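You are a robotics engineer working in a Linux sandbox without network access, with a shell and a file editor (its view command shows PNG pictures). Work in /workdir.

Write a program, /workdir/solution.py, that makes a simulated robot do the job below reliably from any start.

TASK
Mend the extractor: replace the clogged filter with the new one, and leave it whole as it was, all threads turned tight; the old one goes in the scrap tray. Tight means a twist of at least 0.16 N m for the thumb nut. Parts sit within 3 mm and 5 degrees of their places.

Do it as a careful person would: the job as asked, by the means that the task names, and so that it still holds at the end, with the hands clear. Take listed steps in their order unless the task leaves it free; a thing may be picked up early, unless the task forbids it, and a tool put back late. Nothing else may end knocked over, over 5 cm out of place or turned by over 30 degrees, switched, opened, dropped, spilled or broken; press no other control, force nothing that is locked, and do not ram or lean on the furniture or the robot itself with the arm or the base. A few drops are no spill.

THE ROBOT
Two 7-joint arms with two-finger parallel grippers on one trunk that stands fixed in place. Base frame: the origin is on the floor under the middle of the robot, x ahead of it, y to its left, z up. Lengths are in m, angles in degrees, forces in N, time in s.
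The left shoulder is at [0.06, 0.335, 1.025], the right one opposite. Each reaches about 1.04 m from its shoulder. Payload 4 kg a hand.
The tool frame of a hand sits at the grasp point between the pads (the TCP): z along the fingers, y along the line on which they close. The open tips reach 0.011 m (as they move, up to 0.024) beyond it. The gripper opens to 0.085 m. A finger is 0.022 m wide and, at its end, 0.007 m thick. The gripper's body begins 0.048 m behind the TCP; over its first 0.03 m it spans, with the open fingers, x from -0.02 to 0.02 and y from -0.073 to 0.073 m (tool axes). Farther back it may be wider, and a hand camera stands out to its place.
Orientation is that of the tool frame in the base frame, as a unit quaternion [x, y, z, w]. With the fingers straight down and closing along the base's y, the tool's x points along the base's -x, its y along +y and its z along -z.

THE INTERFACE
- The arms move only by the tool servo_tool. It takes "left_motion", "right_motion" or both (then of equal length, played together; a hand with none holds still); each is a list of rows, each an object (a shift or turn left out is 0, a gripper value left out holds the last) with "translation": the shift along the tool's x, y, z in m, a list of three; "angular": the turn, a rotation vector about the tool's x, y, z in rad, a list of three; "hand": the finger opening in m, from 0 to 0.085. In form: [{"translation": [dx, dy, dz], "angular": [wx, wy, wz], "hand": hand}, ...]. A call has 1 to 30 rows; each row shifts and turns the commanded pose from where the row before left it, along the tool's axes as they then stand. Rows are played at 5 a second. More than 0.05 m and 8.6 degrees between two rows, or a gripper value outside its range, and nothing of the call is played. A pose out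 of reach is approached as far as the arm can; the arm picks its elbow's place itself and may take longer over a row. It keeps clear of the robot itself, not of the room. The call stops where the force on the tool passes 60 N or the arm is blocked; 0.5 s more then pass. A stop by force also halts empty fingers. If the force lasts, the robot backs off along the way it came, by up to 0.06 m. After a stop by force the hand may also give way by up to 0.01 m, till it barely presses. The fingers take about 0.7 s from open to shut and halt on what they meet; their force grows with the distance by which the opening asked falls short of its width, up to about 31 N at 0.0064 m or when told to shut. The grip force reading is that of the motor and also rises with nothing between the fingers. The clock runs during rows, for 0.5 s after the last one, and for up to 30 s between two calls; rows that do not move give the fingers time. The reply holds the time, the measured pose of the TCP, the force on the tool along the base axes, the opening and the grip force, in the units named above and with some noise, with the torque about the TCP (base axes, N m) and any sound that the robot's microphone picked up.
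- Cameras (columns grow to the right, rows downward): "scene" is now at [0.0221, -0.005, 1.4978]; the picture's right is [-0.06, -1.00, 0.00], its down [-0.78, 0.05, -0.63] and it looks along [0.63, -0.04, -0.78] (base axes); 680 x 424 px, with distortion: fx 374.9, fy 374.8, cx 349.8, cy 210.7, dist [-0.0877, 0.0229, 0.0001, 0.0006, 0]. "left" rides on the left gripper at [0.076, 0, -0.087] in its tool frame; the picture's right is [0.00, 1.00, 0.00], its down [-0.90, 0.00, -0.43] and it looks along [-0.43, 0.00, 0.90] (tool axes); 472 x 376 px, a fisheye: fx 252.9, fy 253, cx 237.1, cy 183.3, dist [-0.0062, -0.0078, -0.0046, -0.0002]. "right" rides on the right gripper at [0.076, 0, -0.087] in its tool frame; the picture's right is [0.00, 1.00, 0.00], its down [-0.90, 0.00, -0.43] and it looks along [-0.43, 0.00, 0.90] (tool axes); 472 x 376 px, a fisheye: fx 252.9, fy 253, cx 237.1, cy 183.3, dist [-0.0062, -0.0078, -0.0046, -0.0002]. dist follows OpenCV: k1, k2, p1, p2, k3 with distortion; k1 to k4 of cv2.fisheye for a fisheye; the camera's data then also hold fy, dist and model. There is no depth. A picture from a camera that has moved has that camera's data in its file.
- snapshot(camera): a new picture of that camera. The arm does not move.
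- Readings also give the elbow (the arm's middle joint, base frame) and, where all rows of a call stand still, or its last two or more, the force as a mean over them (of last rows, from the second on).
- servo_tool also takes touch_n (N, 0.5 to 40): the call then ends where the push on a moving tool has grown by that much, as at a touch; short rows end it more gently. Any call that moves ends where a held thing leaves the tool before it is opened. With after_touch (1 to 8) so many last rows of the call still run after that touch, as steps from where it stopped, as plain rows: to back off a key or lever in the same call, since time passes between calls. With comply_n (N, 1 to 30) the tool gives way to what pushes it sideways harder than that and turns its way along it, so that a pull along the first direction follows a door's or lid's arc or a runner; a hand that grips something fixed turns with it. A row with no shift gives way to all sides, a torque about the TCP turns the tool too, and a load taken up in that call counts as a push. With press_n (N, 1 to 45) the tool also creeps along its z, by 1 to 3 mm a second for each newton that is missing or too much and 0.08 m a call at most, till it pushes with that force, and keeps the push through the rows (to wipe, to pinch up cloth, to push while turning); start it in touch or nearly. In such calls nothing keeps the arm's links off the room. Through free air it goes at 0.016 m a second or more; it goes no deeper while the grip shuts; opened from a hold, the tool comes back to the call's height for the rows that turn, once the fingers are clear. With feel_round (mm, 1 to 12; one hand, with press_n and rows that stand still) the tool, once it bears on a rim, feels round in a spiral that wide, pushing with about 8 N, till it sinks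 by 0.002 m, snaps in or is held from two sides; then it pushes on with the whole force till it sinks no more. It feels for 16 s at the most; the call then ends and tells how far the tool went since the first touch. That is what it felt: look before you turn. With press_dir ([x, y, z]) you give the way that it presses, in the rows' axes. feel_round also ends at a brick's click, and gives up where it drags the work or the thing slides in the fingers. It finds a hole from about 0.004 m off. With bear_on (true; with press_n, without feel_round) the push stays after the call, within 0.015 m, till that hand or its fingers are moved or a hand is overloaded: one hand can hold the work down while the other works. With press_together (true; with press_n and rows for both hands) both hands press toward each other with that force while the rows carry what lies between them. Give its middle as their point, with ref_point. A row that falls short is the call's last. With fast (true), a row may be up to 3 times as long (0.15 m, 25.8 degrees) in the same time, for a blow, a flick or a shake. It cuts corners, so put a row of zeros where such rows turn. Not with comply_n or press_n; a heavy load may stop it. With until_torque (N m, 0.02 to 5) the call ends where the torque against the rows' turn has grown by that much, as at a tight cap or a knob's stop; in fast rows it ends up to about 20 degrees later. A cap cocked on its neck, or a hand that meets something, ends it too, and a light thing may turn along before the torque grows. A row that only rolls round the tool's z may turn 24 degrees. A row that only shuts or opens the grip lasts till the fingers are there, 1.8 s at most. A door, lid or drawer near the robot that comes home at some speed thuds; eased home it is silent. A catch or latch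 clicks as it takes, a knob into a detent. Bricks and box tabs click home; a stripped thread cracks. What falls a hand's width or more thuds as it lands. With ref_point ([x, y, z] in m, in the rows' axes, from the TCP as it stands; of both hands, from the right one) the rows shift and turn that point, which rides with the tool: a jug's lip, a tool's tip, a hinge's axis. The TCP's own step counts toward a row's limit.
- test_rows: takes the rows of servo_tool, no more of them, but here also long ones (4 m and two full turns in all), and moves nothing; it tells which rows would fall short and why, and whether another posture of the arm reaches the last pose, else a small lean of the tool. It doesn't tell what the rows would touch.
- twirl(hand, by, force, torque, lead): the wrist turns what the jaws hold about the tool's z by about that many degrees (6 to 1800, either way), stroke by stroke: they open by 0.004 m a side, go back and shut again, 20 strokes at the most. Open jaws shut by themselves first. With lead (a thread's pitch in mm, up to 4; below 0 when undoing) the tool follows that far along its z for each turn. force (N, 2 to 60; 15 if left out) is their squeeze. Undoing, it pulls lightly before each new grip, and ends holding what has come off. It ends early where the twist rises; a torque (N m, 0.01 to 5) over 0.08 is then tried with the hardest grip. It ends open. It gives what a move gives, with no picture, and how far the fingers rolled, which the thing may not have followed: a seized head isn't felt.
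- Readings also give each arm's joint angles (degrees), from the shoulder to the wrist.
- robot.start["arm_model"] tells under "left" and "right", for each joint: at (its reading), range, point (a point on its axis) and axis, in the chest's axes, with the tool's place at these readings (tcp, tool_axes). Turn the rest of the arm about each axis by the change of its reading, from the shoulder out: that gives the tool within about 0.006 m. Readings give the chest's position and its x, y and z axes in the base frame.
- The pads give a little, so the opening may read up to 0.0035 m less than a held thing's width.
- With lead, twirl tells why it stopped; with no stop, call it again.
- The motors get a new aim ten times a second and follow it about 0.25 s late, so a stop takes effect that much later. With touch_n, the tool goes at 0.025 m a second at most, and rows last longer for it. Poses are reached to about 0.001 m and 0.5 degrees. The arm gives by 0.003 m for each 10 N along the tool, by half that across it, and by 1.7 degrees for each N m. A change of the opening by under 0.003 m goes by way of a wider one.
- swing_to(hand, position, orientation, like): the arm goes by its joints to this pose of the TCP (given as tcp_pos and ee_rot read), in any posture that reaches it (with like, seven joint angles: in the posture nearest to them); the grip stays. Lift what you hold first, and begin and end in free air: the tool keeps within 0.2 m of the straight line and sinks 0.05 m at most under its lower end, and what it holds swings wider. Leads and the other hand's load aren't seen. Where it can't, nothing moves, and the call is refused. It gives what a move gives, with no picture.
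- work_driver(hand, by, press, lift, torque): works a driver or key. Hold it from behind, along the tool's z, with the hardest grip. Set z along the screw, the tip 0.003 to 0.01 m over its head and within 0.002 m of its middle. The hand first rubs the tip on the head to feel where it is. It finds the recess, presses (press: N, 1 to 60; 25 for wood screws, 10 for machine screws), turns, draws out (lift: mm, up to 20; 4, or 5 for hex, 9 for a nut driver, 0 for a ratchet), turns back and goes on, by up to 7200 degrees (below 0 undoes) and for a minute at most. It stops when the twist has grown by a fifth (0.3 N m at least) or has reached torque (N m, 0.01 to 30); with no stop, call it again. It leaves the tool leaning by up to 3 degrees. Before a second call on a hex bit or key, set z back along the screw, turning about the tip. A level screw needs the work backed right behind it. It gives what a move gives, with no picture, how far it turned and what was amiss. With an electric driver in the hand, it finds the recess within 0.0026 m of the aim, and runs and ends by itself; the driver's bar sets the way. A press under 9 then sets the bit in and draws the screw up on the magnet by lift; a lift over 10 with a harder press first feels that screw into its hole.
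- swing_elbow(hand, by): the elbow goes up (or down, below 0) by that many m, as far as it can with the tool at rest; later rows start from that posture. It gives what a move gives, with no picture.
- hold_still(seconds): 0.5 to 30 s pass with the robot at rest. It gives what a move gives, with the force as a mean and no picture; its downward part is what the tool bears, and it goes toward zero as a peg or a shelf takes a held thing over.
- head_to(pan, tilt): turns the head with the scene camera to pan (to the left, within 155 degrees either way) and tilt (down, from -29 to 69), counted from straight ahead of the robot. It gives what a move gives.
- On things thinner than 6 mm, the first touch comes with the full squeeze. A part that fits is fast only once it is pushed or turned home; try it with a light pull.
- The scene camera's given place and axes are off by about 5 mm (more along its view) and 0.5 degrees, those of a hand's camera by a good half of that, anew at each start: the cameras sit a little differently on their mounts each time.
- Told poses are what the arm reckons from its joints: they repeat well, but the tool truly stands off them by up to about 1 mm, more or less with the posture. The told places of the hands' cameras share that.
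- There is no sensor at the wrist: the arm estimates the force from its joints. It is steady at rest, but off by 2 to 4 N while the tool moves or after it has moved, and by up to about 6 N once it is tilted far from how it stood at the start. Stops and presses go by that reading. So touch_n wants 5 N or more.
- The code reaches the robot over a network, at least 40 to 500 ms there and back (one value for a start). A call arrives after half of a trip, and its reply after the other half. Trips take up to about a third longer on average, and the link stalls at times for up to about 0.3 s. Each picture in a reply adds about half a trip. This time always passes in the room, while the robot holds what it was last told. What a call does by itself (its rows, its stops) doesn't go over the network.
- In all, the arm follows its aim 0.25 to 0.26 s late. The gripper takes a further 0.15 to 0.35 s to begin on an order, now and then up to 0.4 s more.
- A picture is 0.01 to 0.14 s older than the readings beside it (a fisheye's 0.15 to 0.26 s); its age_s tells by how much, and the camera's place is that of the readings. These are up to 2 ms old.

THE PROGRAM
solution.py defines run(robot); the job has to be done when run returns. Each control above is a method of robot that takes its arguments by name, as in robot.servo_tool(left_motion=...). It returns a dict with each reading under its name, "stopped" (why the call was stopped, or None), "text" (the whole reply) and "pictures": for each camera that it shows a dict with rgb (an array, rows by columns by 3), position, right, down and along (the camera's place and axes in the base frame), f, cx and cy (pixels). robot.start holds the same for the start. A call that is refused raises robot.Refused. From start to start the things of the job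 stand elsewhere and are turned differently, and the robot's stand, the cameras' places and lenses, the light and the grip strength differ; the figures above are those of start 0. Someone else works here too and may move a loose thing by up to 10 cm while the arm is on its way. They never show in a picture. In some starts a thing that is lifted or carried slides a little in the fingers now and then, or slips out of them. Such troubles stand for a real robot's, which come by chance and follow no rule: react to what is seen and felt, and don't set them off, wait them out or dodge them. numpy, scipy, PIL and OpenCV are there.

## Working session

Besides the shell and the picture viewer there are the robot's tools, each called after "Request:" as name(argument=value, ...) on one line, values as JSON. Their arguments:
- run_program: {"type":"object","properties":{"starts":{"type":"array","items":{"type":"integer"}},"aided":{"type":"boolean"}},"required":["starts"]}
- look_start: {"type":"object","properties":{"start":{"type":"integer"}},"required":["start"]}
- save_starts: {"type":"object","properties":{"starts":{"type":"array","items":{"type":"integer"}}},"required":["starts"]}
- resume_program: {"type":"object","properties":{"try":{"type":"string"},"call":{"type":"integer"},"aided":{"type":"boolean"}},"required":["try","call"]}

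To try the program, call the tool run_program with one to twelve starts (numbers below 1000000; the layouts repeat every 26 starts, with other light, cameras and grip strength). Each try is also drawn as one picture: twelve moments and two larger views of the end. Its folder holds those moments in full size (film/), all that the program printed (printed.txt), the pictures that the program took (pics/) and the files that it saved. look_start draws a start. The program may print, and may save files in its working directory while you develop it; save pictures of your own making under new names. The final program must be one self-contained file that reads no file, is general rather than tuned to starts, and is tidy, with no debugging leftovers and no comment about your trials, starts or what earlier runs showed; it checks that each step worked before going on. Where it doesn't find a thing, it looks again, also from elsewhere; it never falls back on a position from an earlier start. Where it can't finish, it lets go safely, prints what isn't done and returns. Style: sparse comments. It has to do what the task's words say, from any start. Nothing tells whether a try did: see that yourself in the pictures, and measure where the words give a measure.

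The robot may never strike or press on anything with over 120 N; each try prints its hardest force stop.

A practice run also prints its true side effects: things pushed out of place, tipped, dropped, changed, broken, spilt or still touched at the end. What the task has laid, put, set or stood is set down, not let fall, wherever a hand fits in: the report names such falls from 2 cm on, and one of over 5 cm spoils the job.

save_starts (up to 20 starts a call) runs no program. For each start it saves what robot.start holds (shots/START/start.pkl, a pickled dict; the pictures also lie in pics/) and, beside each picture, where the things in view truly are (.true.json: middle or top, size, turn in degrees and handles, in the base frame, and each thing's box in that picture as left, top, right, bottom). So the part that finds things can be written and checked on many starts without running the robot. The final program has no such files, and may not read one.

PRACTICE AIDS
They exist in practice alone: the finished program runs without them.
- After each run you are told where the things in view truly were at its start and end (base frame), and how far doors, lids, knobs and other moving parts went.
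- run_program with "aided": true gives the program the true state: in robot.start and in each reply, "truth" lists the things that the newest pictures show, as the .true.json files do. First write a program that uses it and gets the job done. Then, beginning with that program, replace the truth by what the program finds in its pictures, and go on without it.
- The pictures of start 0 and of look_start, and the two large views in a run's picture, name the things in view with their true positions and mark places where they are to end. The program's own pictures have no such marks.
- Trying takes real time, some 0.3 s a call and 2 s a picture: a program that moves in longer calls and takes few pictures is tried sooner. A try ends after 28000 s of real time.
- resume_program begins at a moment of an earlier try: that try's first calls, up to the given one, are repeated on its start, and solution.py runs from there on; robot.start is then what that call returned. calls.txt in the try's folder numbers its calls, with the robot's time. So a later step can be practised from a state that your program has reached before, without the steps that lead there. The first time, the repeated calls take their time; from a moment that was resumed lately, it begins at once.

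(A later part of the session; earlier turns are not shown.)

```bash
cd /workdir && wc -l src/*.py && cat src/a_vision.py
```

```text
  421 src/a_vision.py
  154 src/b_arm.py
  877 src/c_job.py
   87 src/z_debug.py
 1539 total
"""Replace the clogged filter of the fume extractor and put it together again."""
from collections import namedtuple
from contextlib import suppress
from copy import copy

import cv2
import numpy as np
from scipy.spatial.transform import Rotation

UP = np.array([0.0, 0.0, 1.0])

# The extractor's measures (m).
HOUSING_HEIGHT = 0.078
GUARD_THICKNESS = 0.004
NUT_HEIGHT = 0.018
NUT_RADIUS = 0.0122
DISC = 0.0123
COLLAR = 0.008
STUD = 0.073
THREAD = 0.006
PITCH = 0.001
FILTER_SINK = 0.014
TRAY_DEPTH = 0.026


# ---------------------------------------------------------------- geometry

def rot(axis, degrees):
    return Rotation.from_euler(axis, degrees, degrees=True).as_matrix()


def from_vec(vector):
    return Rotation.from_rotvec(vector).as_matrix()


def to_vec(matrix):
    return Rotation.from_matrix(matrix).as_rotvec()


def wrap(degrees, period=360):
    return (degrees + period / 2) % period - period / 2


def flat(vector):
    return float(np.hypot(vector[0], vector[1]))


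class Pose:
    def __init__(self, p, R=np.eye(3)):
        self.p, self.R = np.array(p, float), R

    def __matmul__(self, other):
        if isinstance(other, Pose):
            return Pose(self @ other.p, self.R @ other.R)
        return np.asarray(other, float) @ self.R.T + self.p

    def inv(self):
        return Pose(-self.p @ self.R, self.R.T)

    def moved(self, by):
        return Pose(self.p + by, self.R)

    def nudged(self, twist):
        return self @ Pose(twist[:3], from_vec(twist[3:]))

    def level(self, z):
        return Pose([self.p[0], self.p[1], z], rot('z', self.yaw))

    def turned(self, degrees):
        return Pose(self.p, self.R @ rot('z', degrees))

    def swivelled(self, degrees):
        return Pose(self.p, rot('z', degrees) @ self.R)

    def facing_like(self, other):
        """This pose or its half turn, whichever is nearer to the other."""
        return self.turned(180) if other and abs(wrap(self.yaw - other.yaw)) > 90 else self

    @property
    def yaw(self):
        return float(np.degrees(np.arctan2(self.R[1, 0] - self.R[0, 1], self.R[0, 0] + self.R[1, 1])))

    @property
    def angle(self):
        return float(np.degrees(np.linalg.norm(to_vec(self.R))))

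    @property
    def tilt(self):
        return float(np.degrees(np.arccos(np.clip(self.R[2, 2], -1, 1))))


# ---------------------------------------------------------------- pictures

class View:
    """A picture, its camera and the pixels that show the room."""

    def __init__(self, picture):
        self.lens = picture
        self.rgb = np.array(picture['rgb'], np.float32)
        self.rgb *= max(175 / (np.percentile(self.rgb.mean(-1), 90) + 1), 1)
        axes = np.column_stack([picture[k] for k in ('right', 'down', 'along')])
        self.camera = Pose(picture['position'], Rotation.from_matrix(axes).as_matrix())
        self.fisheye = picture.get('model') == 'fisheye'
        self.open = np.zeros(self.rgb.shape[:2], np.float32)
        self.open[2:-2, 2:-2] = 1

    def without_fingers(self, gap):
        v, u = np.indices(self.open.shape)
        u, v = u - self.lens['cx'], v - self.lens['cy']
        outline = np.interp(np.abs(u) - 1000 * gap, [-9, -8, 24, 50, 92, 200], [140, 17, 17, 62, 67, 127])
        view = copy(self)
        view.open = self.open * ((v < outline) & (np.hypot(u, v) < 268))
        return view

    def without(self, points):
        hull = cv2.convexHull(np.clip(self.project(points), -2000, 2000).astype(np.int32))
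        view = copy(self)
        view.open = cv2.polylines(cv2.fillConvexPoly(self.open.copy(), hull, 0), [hull], True, 0, 8)
        return view

    def project(self, points):
        x, y, z = np.moveaxis(self.camera.inv() @ points, -1, 0)
        lens, k = self.lens, self.lens['dist']
        if self.fisheye:
            r = np.hypot(x, y) + 1e-12
            t = np.minimum(np.arctan2(r, z), 1.45)
            s = t * np.polyval([k[3], k[2], k[1], k[0], 1], t * t) / r
            u, v = x * s, y * s
        else:
            a, b = x / np.maximum(z, 1e-3), y / np.maximum(z, 1e-3)
            r2 = np.minimum(a * a + b * b, 3)
            s = np.polyval([k[4], k[1], k[0], 1], r2)
            u = a * s + 2 * k[2] * a * b + k[3] * (r2 + 2 * a * a)
            v = b * s + 2 * k[3] * a * b + k[2] * (r2 + 2 * b * b)
        return np.stack([lens['cx'] + lens['f'] * u, lens['cy'] + lens['fy'] * v], -1)

    def ground(self, pixel, z):
        """The point at height z that a pixel shows."""
        lens = self.lens
        K = np.array([[lens['f'], 0, lens['cx']], [0, lens['fy'], lens['cy']], [0, 0, 1]])
        undo = cv2.fisheye.undistortPoints if self.fisheye else cv2.undistortPoints
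        xy = undo(np.array([[pixel]], float), K, np.array(lens['dist'], float))
        ray = self.camera.R @ np.append(xy, 1)
        return self.camera.p + ray * (z - self.camera.p[2]) / min(ray[2], -1e-3)

    def read(self, uv, image=None):
        image = self.rgb if image is None else image
        grid = uv.reshape(len(uv), -1, 2).astype(np.float32)
        return cv2.remap(image, grid, None, cv2.INTER_LINEAR).reshape(uv.shape[:-1] + image.shape[2:])

    def shows(self, uv):
        return self.read(uv, self.open) > 0.99

    def colour(self, points):
        uv = self.project(points)
        seen = self.shows(uv)
        return np.median(self.read(uv)[seen], axis=0) + 1 if seen.sum() > 3 else np.full(3, np.nan)

    def plan(self, middle, half, z, cell):
        """The picture as seen from above: ground points, their colours, which are in sight."""
        x, y = (middle[i] + np.arange(-half[i], half[i], cell) for i in (0, 1))
        points = np.stack(np.broadcast_arrays(x[:, None], y[None, :], z), -1)
        uv = self.project(points)
        return points, self.read(uv), self.shows(uv)


# ---------------------------------------------------------------- the parts' edges
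# A part's frame has its origin in the middle of its top face, z up and x along the line of the
# studs. Edges run anticlockwise; an edge's key is the way the colour changes from its left to its
# right (zero: any way).

ANY = np.zeros(3)
LIGHTER = np.ones(3) / np.sqrt(3)
REDDER = np.array([1.0, -0.7, -0.3])


def line(a, b, key, step=0.005):
    a, b = np.array(a, float), np.array(b, float)
    length = np.linalg.norm(b - a)
    n = max(1, round(length / step))
    points = a + np.outer((np.arange(n) + 0.5) / n, b - a)
    return np.hstack([points, np.tile(np.r_[(b - a) / length, key], (n, 1))])


def rectangle(eye, hx, hy, key, depth=0.0, trim=0.004, step=0.005):
    """Outline of a block: where the eye sees a side face, the outline is that face's foot."""
    corners = np.array([[hx, -hy], [hx, hy], [-hx, hy], [-hx, -hy], [hx, -hy]])
    sides = []
    for a, b in zip(corners, corners[1:]):
        t = (b - a) / np.linalg.norm(b - a)
        z = -depth if (eye[:2] - a) @ [t[1], -t[0]] > 0 else 0.0
        sides.append(line([*(a + trim * t), z], [*(b - trim * t), z], key, step))
    return np.vstack(sides)


def circle(eye, radius, key, top=0.0, depth=0.0, n=24):
    angle = 2 * np.pi * np.arange(n) / n
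    c, s = np.cos(angle), np.sin(angle)
    facing = eye[0] * c + eye[1] * s > radius
    z = top - depth * (facing if eye[2] > top else ~facing)
    return np.column_stack([radius * c, radius * s, z, -s, c, 0 * c, np.tile(key, (n, 1))])


def drum(eye, radius, top, bottom, n):
    """Outline of an upright cylinder, seen from any side."""
    edges = []
    for z, outward in ((top, 1), (bottom, -1)):
        rim = circle(eye, radius, ANY, z, n=n)
        edges.append(rim[(rim[:, :2] @ eye[:2] > radius ** 2) != ((eye[2] - z) * outward > 0)])
    if flat(eye) > abs(eye[2]):
        for angle in np.arctan2(eye[1], eye[0]) + np.arccos(radius / flat(eye)) * np.array([-1, 1]):
            x, y = radius * np.cos(angle), radius * np.sin(angle)
            edges.append(line([x, y, top], [x, y, bottom], ANY, 0.0025))
    return np.vstack(edges)


def shifted(edges, by):
    return edges + np.r_[by, np.zeros(6)]


def guard_edges(eye):
    bar = [line([x, a, 0], [x, b, 0], ANY) for x in (-0.003, 0.003)
           for a, b in ((-0.055, -0.024), (0.024, 0.055))]
    return np.vstack([rectangle(eye, 0.083, 0.066, ANY), rectangle(eye, 0.0589, 0.0578, ANY),
                      circle(eye, 0.0115, LIGHTER, 0.019, 0.015), *bar])


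def closed_extractor_edges(eye):
    tops = [np.array([x, 0, NUT_HEIGHT]) for x in (-STUD, STUD)]
    nuts = [shifted(circle(eye - top, NUT_RADIUS, -REDDER, 0.0, DISC, 32), top) for top in tops]
    return np.vstack([guard_edges(eye), *nuts])


def housing_edges(eye):
    rim = rectangle(eye, 0.084, 0.068, ANY, trim=0.007, step=0.004)
    beyond = ((eye - rim[:, :3])[:, :2] * rim[:, [4, 3]] * [1, -1]).sum(1) / eye[2]
    recess = shifted(rectangle(eye, 0.0597, 0.0597, LIGHTER), -0.0018 * UP)
    return np.vstack([rim[(beyond < 0) | (beyond > 0.15)], recess])


def bar_edges(key):
    return np.vstack([line([a * s, -0.005 * s, 0], [b * s, -0.005 * s, 0], key, 0.003)
                      for s in (-1, 1) for a, b in ((-0.052, -0.024), (0.024, 0.052))])


def new_filter_edges(eye):
    outline = rectangle(eye, 0.059, 0.059, LIGHTER, 0.012, step=0.004)
    if eye[2] > 0.4:
        return np.vstack([outline, bar_edges(LIGHTER)])
    ends = [line([0.054 * s, a * s, 0], [0.054 * s, b * s, 0], ANY, 0.004)
            for s in (-1, 1) for a, b in ((-0.05, -0.008), (0.008, 0.05))]
    return np.vstack([outline, bar_edges(ANY), *ends])


def sunk_filter_edges(pleats):
    """A filter down in the housing; pleats is how they differ from its frame."""
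    return lambda eye: np.vstack([rectangle(eye, 0.054, 0.054, -pleats, step=0.008), bar_edges(pleats)])


def framed_filter_edges(pleats, outer_step, inner_step):
    return lambda eye: np.vstack([rectangle(eye, 0.059, 0.059, ANY, 0.012, step=outer_step),
                                  rectangle(eye, 0.054, 0.054, -pleats, step=inner_step), bar_edges(pleats)])


def nut_edges(eye):
    collar = drum(eye, COLLAR, -DISC, -NUT_HEIGHT, 24)
    rays = eye - collar[:, :3]
    at_disc = collar[:, :2] * rays[:, 2:] - rays[:, :2] * (DISC + collar[:, 2:3])
    edges = [drum(eye, NUT_RADIUS, 0.0, -DISC, 40),
             collar[np.linalg.norm(at_disc, axis=1) > (NUT_RADIUS + 0.0005) * np.abs(rays[:, 2])]]
    if abs(eye[2]) > 0.4 * flat(eye):
        edges.append(circle(eye, 0.003, ANY, -NUT_HEIGHT * (eye[2] < 0), n=12))
    return np.vstack(edges)


def tray_edges(eye):
    return rectangle(eye, 0.095, 0.080, -REDDER, 0.024, trim=0.015, step=0.007)


# ---------------------------------------------------------------- finding and fitting

Fit = namedtuple('Fit', 'pose score seen')


def strength(slope, key):
    return np.where(key.any(-1), (slope * key).sum(-1), np.linalg.norm(slope, axis=-1))


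def fit(view, model, start, spread, axes=np.eye(3), near=False):
    """Draw a model's edges onto the picture's. spread: how far it may shift and turn about axes."""
    reaches = ((3, 2.5, 2, 1.5, 1.5) if near else (6, 4, 2.5, 2, 1.5)) if view.fisheye else (2, 1.5, 1.5)
    frame = np.kron(np.eye(2), start.R.T @ axes)
    pose, prior = start, frame / np.square(spread) @ frame.T
    for reach in reaches:
        edges = model(pose.inv() @ view.camera.p)
        uv = view.project(pose @ edges[:, :3])
        along = view.project(pose @ (edges[:, :3] + 1e-4 * edges[:, 3:6])) - uv
        along /= np.linalg.norm(along, axis=1, keepdims=True) + 1e-12
        normal = along[:, ::-1] * [-1, 1]
        seen = view.shows(uv + 2 * normal) & view.shows(uv - 2 * normal)
        if seen.sum() < 12:
            return Fit(start, 0.0, 0.0)
        edges, uv, along, normal = edges[seen], uv[seen], along[seen], normal[seen]
        offsets = np.arange(-reach - 1, reach + 1.1, 0.5)
        across = uv[:, None] + offsets[:, None] * normal[:, None]
        profile = sum(view.read(across + k * along[:, None]) for k in (-1.5, -0.5, 0.5, 1.5)) / 4
        slope = strength(profile[:, 2:] - profile[:, :-2], edges[:, None, 6:])
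        before, here, after = slope[:, :-2], slope[:, 1:-1], slope[:, 2:]
        peaks = np.where((here >= before) & (here > after), here, 0)
        offsets = offsets[2:-2]
        i = np.arange(len(uv)), np.argmax(peaks / (1 + (offsets / reach) ** 2), axis=1)
        bend = np.minimum(before[i] - 2 * here[i] + after[i], -1e-6)
        miss = offsets[i[1]] + np.clip(0.25 * (before[i] - after[i]) / bend, -0.25, 0.25)
        trust = np.clip((peaks[i] - 2.5) / 7, 0, 1)
        J = np.column_stack([((view.project(pose.nudged(d) @ edges[:, :3]) - uv) * normal).sum(1)
                             for d in 1e-5 * np.eye(6)]) / 1e-5
        strayed = start.inv() @ pose
        strayed, step = np.r_[strayed.p, to_vec(strayed.R)], np.zeros(6)
        for scale in np.geomspace(reach, reach / 4, 6):
            weight = trust / (1 + ((miss - J @ step) / scale) ** 2)
            step = np.linalg.solve(J.T * weight @ J + prior, J.T * weight @ miss - prior @ strayed)
        pose = pose.nudged(step)
    return Fit(pose, float(np.mean(trust * np.exp(-((miss - J @ step) / 0.9) ** 2))), float(seen.mean()))


def merit(found):
    return found.score * found.seen ** 0.3


def best_fits(view, model, starts, spread, count=16):
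    """Fits from rough starts: the most promising ones are drawn on twice more."""
    fits = sorted((fit(view, model, start, spread) for start in starts), key=merit)[-count:]
    for near in (False, True):
        fits = [fit(view, model, found.pose, spread, near=near) for found in fits]
    return fits


def search(view, model, middle, half, z, cell, yaws, count=5):
    """Likely level poses of a model at height z within a rectangle."""
    pad = int(0.135 / cell)
    points, rgb, seen = view.plan(middle, np.add(half, pad * cell), z, cell)
    rgb = cv2.GaussianBlur(rgb, (0, 0), 0.7)
    gx, gy = (cv2.Sobel(rgb, -1, *d, scale=1 / 8) for d in ((0, 1), (1, 0)))
    seen = cv2.erode(np.uint8(seen), np.ones((5, 5))) > 0
    maps = {}

    def response(sector, key):
        if (sector, *key) not in maps:
            a = np.radians(10.0 * sector)
            across = np.maximum(strength(gx * np.cos(a) + gy * np.sin(a), key), 0) ** 2
            along = strength(gy * np.cos(a) - gx * np.sin(a), key) ** 2
            match = np.clip((across - along) / (across + along + 30), 0, 1).astype(np.float32)
            maps[(sector, *key)] = np.where(seen, cv2.dilate(match, np.ones((2, 2))), np.float32(0.3))
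        return maps[(sector, *key)]

    h, w = np.array(seen.shape) - 2 * pad
    best, best_yaw = np.zeros((h, w), np.float32), np.zeros((h, w))
    eye = view.camera.p - [middle[0], middle[1], z]
    for yaw in yaws:
        R = rot('z', yaw)
        edges = model(eye @ R)[::2]
        p, t = edges[:, :3] @ R.T, edges[:, 3:6] @ R.T
        cells = np.rint((eye[:2] + (p - eye)[:, :2] * eye[2] / (eye[2] - p[:, 2:])) / cell).astype(int)
        sectors = np.rint(np.degrees(np.arctan2(-t[:, 0], t[:, 1])) / 10).astype(int) % 36
        score = np.zeros((h, w), np.float32)
        for (i, j), sector, key in zip(np.clip(cells + pad, 0, 2 * pad), sectors, edges[:, 6:]):
            score += response(sector, key)[i:i + h, j:j + w]
        best_yaw[score > best] = yaw
        best = np.maximum(best, score)
    poses, near = [], int(0.012 / cell)
    for _ in range(count):
        i, j = np.unravel_index(np.argmax(best), best.shape)
        poses.append(Pose(points[i + pad, j + pad], rot('z', best_yaw[i, j])))
        best[max(i - near, 0):i + near + 1, max(j - near, 0):j + near + 1] = 0
    return poses


def orange_spots(view):
    r, g, b = np.moveaxis(cv2.GaussianBlur(view.rgb, (0, 0), 0.8), -1, 0)
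    orange = (r > 50) & (g < 0.68 * r) & (b < 0.48 * r) & (g - b > 0.13 * (r - b))
    orange = cv2.morphologyEx(np.uint8(orange), cv2.MORPH_OPEN, np.ones((3, 3)))
    _, _, stats, middles = cv2.connectedComponentsWithStats(orange)
    return zip(middles[1:], stats[1:, cv2.CC_STAT_AREA])


def grid(xs, ys, z=0.0):
    return np.array([[x, y, z] for x in xs for y in ys])


def pleats_and_bar(view, pose):
    pleats = grid(np.linspace(-0.045, 0.045, 7), (-0.04, -0.03, -0.02, 0.02, 0.03, 0.04))
    bar = grid(np.outer((-1, 1), np.linspace(0.03, 0.05, 6)).ravel(), [0])
    return view.colour(pose @ pleats), view.colour(pose @ bar)


def same_pleats(first, second, corners):
    """Whether the pleats within these corners of the first view stand alike in the second."""
    def ripple(view):
        slope = np.abs(cv2.Sobel(cv2.GaussianBlur(np.log(view.rgb.mean(-1) + 4), (0, 0), 0.8), -1, 0, 1))
        return slope - cv2.GaussianBlur(slope, (0, 0), 3)

    inside = cv2.erode(first.open - first.without(corners).open, np.ones((17, 17))) > 0
    a, b = ripple(first)[inside], ripple(second)
    match = [np.corrcoef(a, np.roll(b, shift, 0)[inside])[0, 1] for shift in range(-9, 10)]
    return max(match[8:11]) >= max(*match, 0.3)


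def looks_new(view, pose):
    pleats, bar = pleats_and_bar(view, pose)
    return pleats[2] > 0.7 * pleats[0] and 1.15 * bar.mean() < pleats.mean() < 135


def looks_clogged(view, pose):
    pleats, bar = pleats_and_bar(view, pose)
    return pleats[2] / pleats[0] < 0.78 * bar[2] / bar[0] and pleats[1] > 0.55 * pleats[0]


def looks_red(view, pose):
    r, g, b = view.colour(pose @ np.vstack([grid((-0.085, 0.085), np.linspace(-0.06, 0.06, 9)),
                                            grid(np.linspace(-0.07, 0.07, 9), (-0.072, 0.072))]))
    return max(g, b) < 0.6 * r
```

```bash
cd /workdir && cat src/b_arm.py src/z_debug.py build.sh dev/z_drop.py dev/ed.py dev/lg.sh
```

```text
# ---------------------------------------------------------------- an arm
# Poses of a hand are those of its fingertips.

TIP = Pose([0, 0, 0.024])
WRIST = 0.3335
REACH = 0.727
WIDE = 0.085
STILL = {}
SHUT = {'hand': 0.0}


class Setback(Exception):
    """A step went wrong; it may be tried again."""


def down(yaw, lean=0.0):
    """Fingers down; a lean tips the wrist away from the camera's side."""
    return rot('z', yaw) @ rot('y', 180 + lean)


def roll(degrees, sink=0.0):
    n = max(1, int(np.ceil(abs(degrees) / 23.5)))
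    return [{'angular': [0, 0, float(np.radians(degrees)) / n], 'translation': [0, 0, sink / n]}] * n


def hand_points(gap):
    """Outermost points of the fingers, the gripper's body and its camera."""
    blocks = [(0, 0.011, gap / 2 + 0.007, 0), (0, 0.011, gap / 2 + 0.014, -0.02),
              (0, 0.018, gap / 2 + 0.035, -0.045), (0, 0.02, 0.073, -0.072),
              (0, 0.045, 0.06, -0.105), (0.076, 0.024, 0.024, -0.095)]
    return np.vstack([grid((x - hx, x, x + hx), (-hy, 0, hy), z) for x, hx, hy, z in blocks])


class Arm:
    def __init__(self, robot, side):
        self.robot, self.side = robot, side
        self.sign = 1 if side == 'left' else -1
        self.work_yaw, self.middle_yaw = 90 * self.sign, 150 * self.sign
        self.shoulder = np.add(robot.start['chest position'], [0.06, 0.335 * self.sign, 0])
        self.load = self.held = self.width = self.view = self.hold_view = None
        self.cramped = False
        self.note(robot.start)
        self.camera_axes = self.tip.R.T @ View(robot.start['pictures'][side]).camera.R
        self.camera_place = self.tip.inv() @ robot.start['pictures'][side]['position']

    def note(self, reply):
        turn = Rotation.from_quat(reply[self.side + '_ee_rot']).as_matrix()
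        self.tip = Pose(reply[self.side + '_tcp_pos'], turn) @ TIP
        self.yaw = self.heading(turn, self.middle_yaw - self.sign * reply[self.side + '_joint angles'][6])
        self.gap = reply[self.side + '_finger_gap']
        return reply['stopped']

    def heading(self, R, about=None):
        """The hand's yaw, counted from the middle of the wrist's range unless told otherwise."""
        about = self.middle_yaw if about is None else about
        return about + wrap(np.degrees(np.arctan2(-R[0, 1], R[1, 1])) - about)

    def overreach(self, pose):
        return np.linalg.norm(pose @ [0, 0, -WRIST] - self.shoulder) - REACH

    def drawn_in(self, pose, slack=0.0):
        """The pose, brought toward the shoulder if it is out of reach."""
        out = pose @ [0, 0, -WRIST] - self.shoulder
        excess = flat(out) - np.sqrt((REACH + slack) ** 2 - out[2] ** 2)
        return pose.moved(-max(excess, 0) * out * [1, 1, 0] / flat(out))

    def path(self, goals, step):
        poses, a = [self.tip], self.yaw
        for goal in goals:
            start, b = poses[-1], self.heading(goal.R, a)
            if abs(b - a) > 20:
                b = self.heading(goal.R)
            base = rot('z', -a) @ start.R
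            swing = to_vec(base.T @ rot('z', -b) @ goal.R)
            turn = abs(b - a) + np.degrees(np.linalg.norm(swing))
            n = int(np.ceil(max(np.linalg.norm(goal.p - start.p) / step, turn / 8, 1)))
            for t in np.arange(1, n + 1) / n:
                R = rot('z', a + t * (b - a)) @ base @ from_vec(t * swing)
                poses.append(self.drawn_in(Pose(start.p + t * (goal.p - start.p), R), 0.007))
            a = b
        return poses + poses[-1:]

    def play(self, rows, **until):
        """Play rows. Tells whether a stop that was asked for came; any other is a setback."""
        stopped = self.note(self.robot.servo_tool(**{self.side + '_motion': rows}, **until))
        if self.load:
            self.check_load(stopped)
        if stopped and not until:
            raise Setback(f'the {self.side} arm was stopped: {stopped}')
        return bool(stopped)

    def check_load(self, wait):
        if wait:
            self.note(self.robot.hold_still(seconds=0.6))
        if self.gap < 0.5 * self.width:
            part, self.load = self.load, None
            part.pose, part.fell = self.tip @ self.held, True
            raise Setback(f'the {part.name} slipped out of the fingers')

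    def go(self, *goals, step=0.035, hand=None, **until):
        poses = self.path(goals, step)
        changes = [TIP @ a.inv() @ b @ TIP.inv() for a, b in zip(poses, poses[1:])]
        rows = [{'translation': c.p.tolist(), 'angular': to_vec(c.R).tolist()} for c in changes]
        if hand is not None:
            rows[0]['hand'] = hand
        for i in range(0, len(rows), 30):
            if self.play(rows[i:i + 30], **until):
                return True
            miss = self.tip.inv() @ poses[min(i + 30, len(rows))]
            if np.linalg.norm(miss.p) > 0.012 or miss.angle > 7:
                self.cramped = True
                raise Setback(f'the {self.side} arm does not get where it should')
        return False

    def swing(self, goal):
        """Go to a pose by the joints, into the posture that the arm had at first."""
        like = [*self.robot.start[self.side + '_joint angles'][:6], 150 - abs(self.heading(goal.R))]
        self.note(self.robot.swing_to(hand=self.side, position=(goal @ TIP.inv()).p.tolist(), like=like,
                                      orientation=Rotation.from_matrix(goal.R).as_quat().tolist()))
        self.cramped = False

    def settle(self, goal, within=0.0005):
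        """Reach a pose closely. Tiny steps are not followed, so each try ends with a dip."""
        for _ in range(3):
            miss = goal.p - self.tip.p
            if flat(miss) < within and abs(miss[2]) < 2 * within and (self.tip.inv() @ goal).angle < 700 * within:
                return
            self.go(goal.moved(0.0025 * UP), goal, step=0.02)
        if np.linalg.norm(goal.p - self.tip.p) > 0.003:
            raise Setback(f'the {self.side} hand does not get where it should')

    def feel_down(self, z, force=6):
        """Sink to the height z or to a firm touch; tells how far above z the fingertips end."""
        for _ in range(3):
            before = self.tip.p[2]
            goal = self.tip.moved((z - before) * UP)
            touched = self.go(goal, step=0.0025, touch_n=force)
            if not touched or self.tip.p[2] - z < 0.0055 or before - self.tip.p[2] < 0.0015:
                break
        return self.tip.p[2] - z

    def grip(self, width):
        self.play([{'hand': width}])

    def twirl(self, by, **options):
        return self.note(self.robot.twirl(hand=self.side, by=by, force=30, **options))

    def look(self):
        self.play([STILL])
        self.view = view = View(self.robot.snapshot(camera=self.side)['pictures'][self.side])
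        view.camera.p = self.tip.p + view.camera.R @ self.camera_axes.T @ self.camera_place
        return view


import pickle, sys, traceback
_LOG = open('log.txt', 'w'); _S = {'t': 0, 'n': 0, 'truth': None, 'k': 0}
def _w(*a): print('%6.1f #%d' % (_S['t'], _S['n']), *a, file=_LOG, flush=True)
def _mm(p): return np.round(np.asarray(p) * 1000, 1).tolist()
def _ps(p): return 'None' if p is None else '%s y%.1f t%.1f' % (_mm(p.p), p.yaw, p.tilt)
class _Robot:
    def __init__(s, r): s.r = r; s.start = r.start; s.Refused = r.Refused
    def __getattr__(s, name):
        def f(**kw):
            _S['n'] += 1
            if _S['t'] > 3500: raise SystemError('too long')
            rep = getattr(s.r, name)(**kw)
            _S['t'] = rep.get('clock', _S['t']); _S['truth'] = rep.get('truth') or _S['truth']
            if name != 'snapshot':
                side = kw.get('hand') or ('left' if 'left_motion' in kw else 'right' if 'right_motion' in kw else None)
                if side:
                    rows = kw.get(side + '_motion', [])
                    if rows != [STILL]:
                        tip = Pose(rep[side + '_tcp_pos'], Rotation.from_quat(rep[side + '_ee_rot']).as_matrix()) @ TIP
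                        _w('   ', name[:5], side[0], len(rows), {k: v for k, v in kw.items() if 'motion' not in k and k not in ('hand', 'press_dir')} or '', _mm(tip.p), 'q3,7', rep[side + '_joint angles'][2], rep[side + '_joint angles'][6], 'f', rep[side + '_contact_force'], 'tz', rep[side + '_torque'][2], 'gap', rep[side + '_finger_gap'], rep[side + '_grip_force'], (rep['stopped'] or '').replace('the force on the tool changed by as much as was asked', 'touch').split('; the commanded')[0], [(k, v) for k, v in rep.items() if not k.startswith(('left_', 'right_', 'chest', 'head', 'text', 'stopped', 'clock', 'truth', 'pictures', 'left joints', 'right joints', 'stops so'))] or '')
            return rep
        return f
_NAMES = {'extractor': 'fume extractor', 'guard': 'filter guard'}
_TOP = {'extractor': 0.031, 'guard': -0.008, 'clogged filter': 0.0, 'new filter': 0.0, 'thumb nut': 0.009, 'scrap tray': 0.015}
def _err(part, pose):
    T = [t for t in _S['truth'] or [] if t['name'] == _NAMES.get(part.name, part.name)]
    if not T or pose is None: return ''
    t = min(T, key=lambda t: flat(pose.p - t['centre']))
    return 'ERR %s true yaw %s tilt %s' % (_mm(pose.p - t['centre'] - _TOP[part.name] * pose.R[:, 2]), t['yaw'], t.get('tilt'))
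_fits = []
_fit0 = fit
def fit(*a, **k):
    f = _fit0(*a, **k); _fits.append(f); return f
def _dump(tag, view, **k):
    pickle.dump(dict(n=_S['n'], p=view.camera.p, R=view.camera.R, **k), open('views.pkl', 'ab'))
_sight0 = Job.sight
def _sight(s, view, part, middle, half, *more):
    state = dict(parts=[(None if q.pose is None else (q.pose.p, q.pose.R), q.fell, getattr(q, 'on_stud', None)) for q in s.parts], index=s.parts.index(part), args=(middle, half, *more), open=np.packbits(view.open > 0), truth=_S['truth'])
    n0 = len(_fits) if _S['k'] else 0; del _fits[n0:]; _S['k'] += 1
    try: pose = _sight0(s, view, part, middle, half, *more)
    finally: _S['k'] -= 1
    top = sorted(_fits, key=lambda f: -f.score); mine = [f for f in _fits if pose is not None and np.allclose(f.pose.p, pose.p)]
    _w('  sight', part.name, _ps(pose), ['%.2f/%.2f' % (f.score, f.seen) for f in mine[:1]], 'others', ['%.2f' % f.score for f in top if pose is None or flat(f.pose.p - pose.p) > 0.002 or abs(wrap(f.pose.yaw - pose.yaw, 180)) > 5][:2], len(_fits), _err(part, pose))
    if _S['k']: del _fits[n0:]
    _dump('sight', view, part=part.name, last=None if part.pose is None else (part.pose.p, part.pose.R), table=s.table, got=None if pose is None else (pose.p, pose.R), **state)
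    return pose
Job.sight = _sight
_hold0 = Job.measure_hold
def _hold(s, arm):
    view = arm.view
    del _fits[:]; before = arm.tip @ arm.held
    _dump('hold', view, part=arm.load.name, tip=(arm.tip.p, arm.tip.R), held=(arm.held.p, arm.held.R), gap=arm.gap, truth=_S['truth'])
    try: _hold0(s, arm)
    finally:
        now = arm.tip @ arm.held
        _w('  hold', arm.load.name, 'change', _mm((now.p - before.p) @ arm.tip.R), np.round(np.degrees(to_vec(now.R @ before.R.T) @ arm.tip.R), 1).tolist(), '%.2f' % max(f.score for f in _fits), len(_fits), _ps(now), _err(arm.load, now))
Job.measure_hold = _hold
_kept0 = Job.pleats_kept
_corr0 = np.corrcoef
def _kept(s, arm):
    _dump('hold', arm.view, part=arm.load.name, tip=(arm.tip.p, arm.tip.R), held=(arm.held.p, arm.held.R), gap=arm.gap, truth=_S['truth'])
    m = []
    def corr(*a): c = _corr0(*a); m.append(c[0, 1]); return c
    np.corrcoef = corr
    k = _kept0(s, arm); np.corrcoef = _corr0
    _w('  pleats', k, np.round(m[8:11], 2), 'max %.2f' % max(m), _ps(arm.tip @ arm.held), _err(arm.load, arm.tip @ arm.held))
    return k
Job.pleats_kept = _kept
def _trace(name):
    f0 = getattr(Job, name)
    def f(s, *a, **k):
        _w(name, *[getattr(x, 'name', None) or getattr(x, 'side', None) or (_ps(x) if isinstance(x, Pose) else '') for x in a])
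        try: r = f0(s, *a, **k)
        except Exception as e:
            if not getattr(e, 'told', 0): _w('!!', name, repr(e)); e.told = 1
            raise
        if name == 'calibrate': _w('  camera', _mm(a[0].camera_place), 'table', s.table, 'shift', _mm(s.scene_shift), _ps(s.guard.pose))
        if name in ('nut_rise',): _w('  ->', name, r)
        return r
    setattr(Job, name, f)
for _n in 'survey calibrate feel_level locate pick take_up release hover set_down fit_onto unscrew tighten nut_rise recover find_nut'.split(): _trace(_n)
_run0 = run
def run(robot):
    try: _run0(_Robot(robot))
    except Exception: _w(traceback.format_exc()); raise
#!/bin/bash
cd /workdir; cat src/a_vision.py src/b_arm.py src/c_job.py > dev/sol.py
if [ "$1" = final ]; then cp dev/sol.py solution.py; else cat dev/sol.py src/z_debug.py > solution.py; fi
python -m py_compile solution.py && wc -l solution.py


def _drops(robot):
    job = Job(robot); rng = np.random.default_rng(int(1e4 * sum(robot.start['left_tcp_pos'])) + SEED)
    steps = job.steps()
    for aim, *step in steps:
        job.persist(aim, *step)
        if aim.startswith('calibrate') and job.level_felt and sum(a.view is not None for a in job.arms) == 2: break
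    job.nuts.sort(key=lambda nut: -nut.pose.p[1])
    nuts = list(job.nuts[::rng.choice([-1, 1])]); nut = nuts.pop()
    job.guard_spot = next(job.free_spots(job.right, job.guard), None)
    job.persist('off', job.take_nut_off, nut)
    for k in range(DROPS):
        arm = job.nearest_arm(job.stud(nut))
        try:
            job.pick(arm, nut)
            where = rng.choice(['here', 'here', 'guard', 'edge'])
            h = job.housing.pose.p
            xy = {'here': arm.tip.p, 'guard': h + rng.uniform(-0.05, 0.05, 3), 'edge': job.stud(nut) + rng.uniform(-0.03, 0.03, 3)}[where]
            lean = rng.uniform(-25, 40); z = job.carry - (where == 'here') * rng.uniform(0, 0.05)
            job.travel(arm, arm.drawn_in(Pose([*xy[:2], z], down(arm.yaw, lean))))
        except Setback as e:
            print('prep', e); job.recover(); job.persist('find', lambda: job.find_nut(nut) or True); continue
        nut.pose, nut.fell, arm.load = arm.tip @ arm.held, True, None
        at = nut.pose.p; arm.play([{'hand': 0.04}, STILL, STILL, STILL, STILL, STILL, STILL, STILL, STILL, STILL]); job.recover()
        job.overview(); other = job.nuts[nut is job.nuts[0]]
        T = [t for t in _S['truth'] if t['name'] == 'thumb nut' and flat(t['centre'] - other.pose.p) > 0.012]
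        msg = 'DROP %d %s lean %d from %s -> %s' % (k, where, lean, _mm(at - h), [(_mm(t['centre'] - h), t.get('tilt')) for t in T])
        print(msg); _w(msg); t0 = _S['t']
        ok = False
        for _ in range(3):
            try: job.find_nut(nut); ok = True; break
            except (Setback, robot.Refused) as e: print('  trouble', e); job.recover()
        T = [t for t in _S['truth'] if t['name'] == 'thumb nut' and flat(t['centre'] - nut.pose.p) < 0.02]
        print('  ', ok, nut.on_stud, '%d s' % (_S['t'] - t0), [(_mm(t['centre'] - h), t.get('tilt')) for t in T], flush=True)
        if not ok or nut.on_stud or _S['t'] > 1500:
            if not nuts or _S['t'] > 1500: break
            nut = nuts.pop(); job.persist('off', job.take_nut_off, nut)
    job.recover()
SEED, DROPS = 0, 6
def run(robot):
    try: _drops(_Robot(robot))
    except Exception: _w(traceback.format_exc()); raise
def sub(f,a,b,n=1):
    s=open(f).read(); assert s.count(a)>=1,(f,a); assert n!=1 or s.count(a)==1,(f,a,s.count(a)); open(f,'w').write(s.replace(a,b))
def between(f,a,b,new):
    s=open(f).read(); i=s.index(a); j=s.index(b,i); open(f,'w').write(s[:i]+new+s[j:])
A,B,C,D='src/a_vision.py','src/b_arm.py','src/c_job.py','src/z_debug.py'
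#!/bin/bash
# lg.sh run from to [all]
awk -v a=$2 -v b=$3 '{n=substr($2,2)+0} n>=a&&n<=b' runs/$1/log.txt | if [ -n "$4" ]; then grep -v '  hold_'; else grep -v '  servo\|  hold_\| locate \| recover$'; fi | sed 's/^ *[0-9.]* //; s/  */ /g; s/true yaw/ty/; s/clogged filter/old/g; s/thumb nut/nut/g; s/stopped in row/row/; s/(left hand)//; s/(right hand)//' | cut -c1-${W:-150}
```

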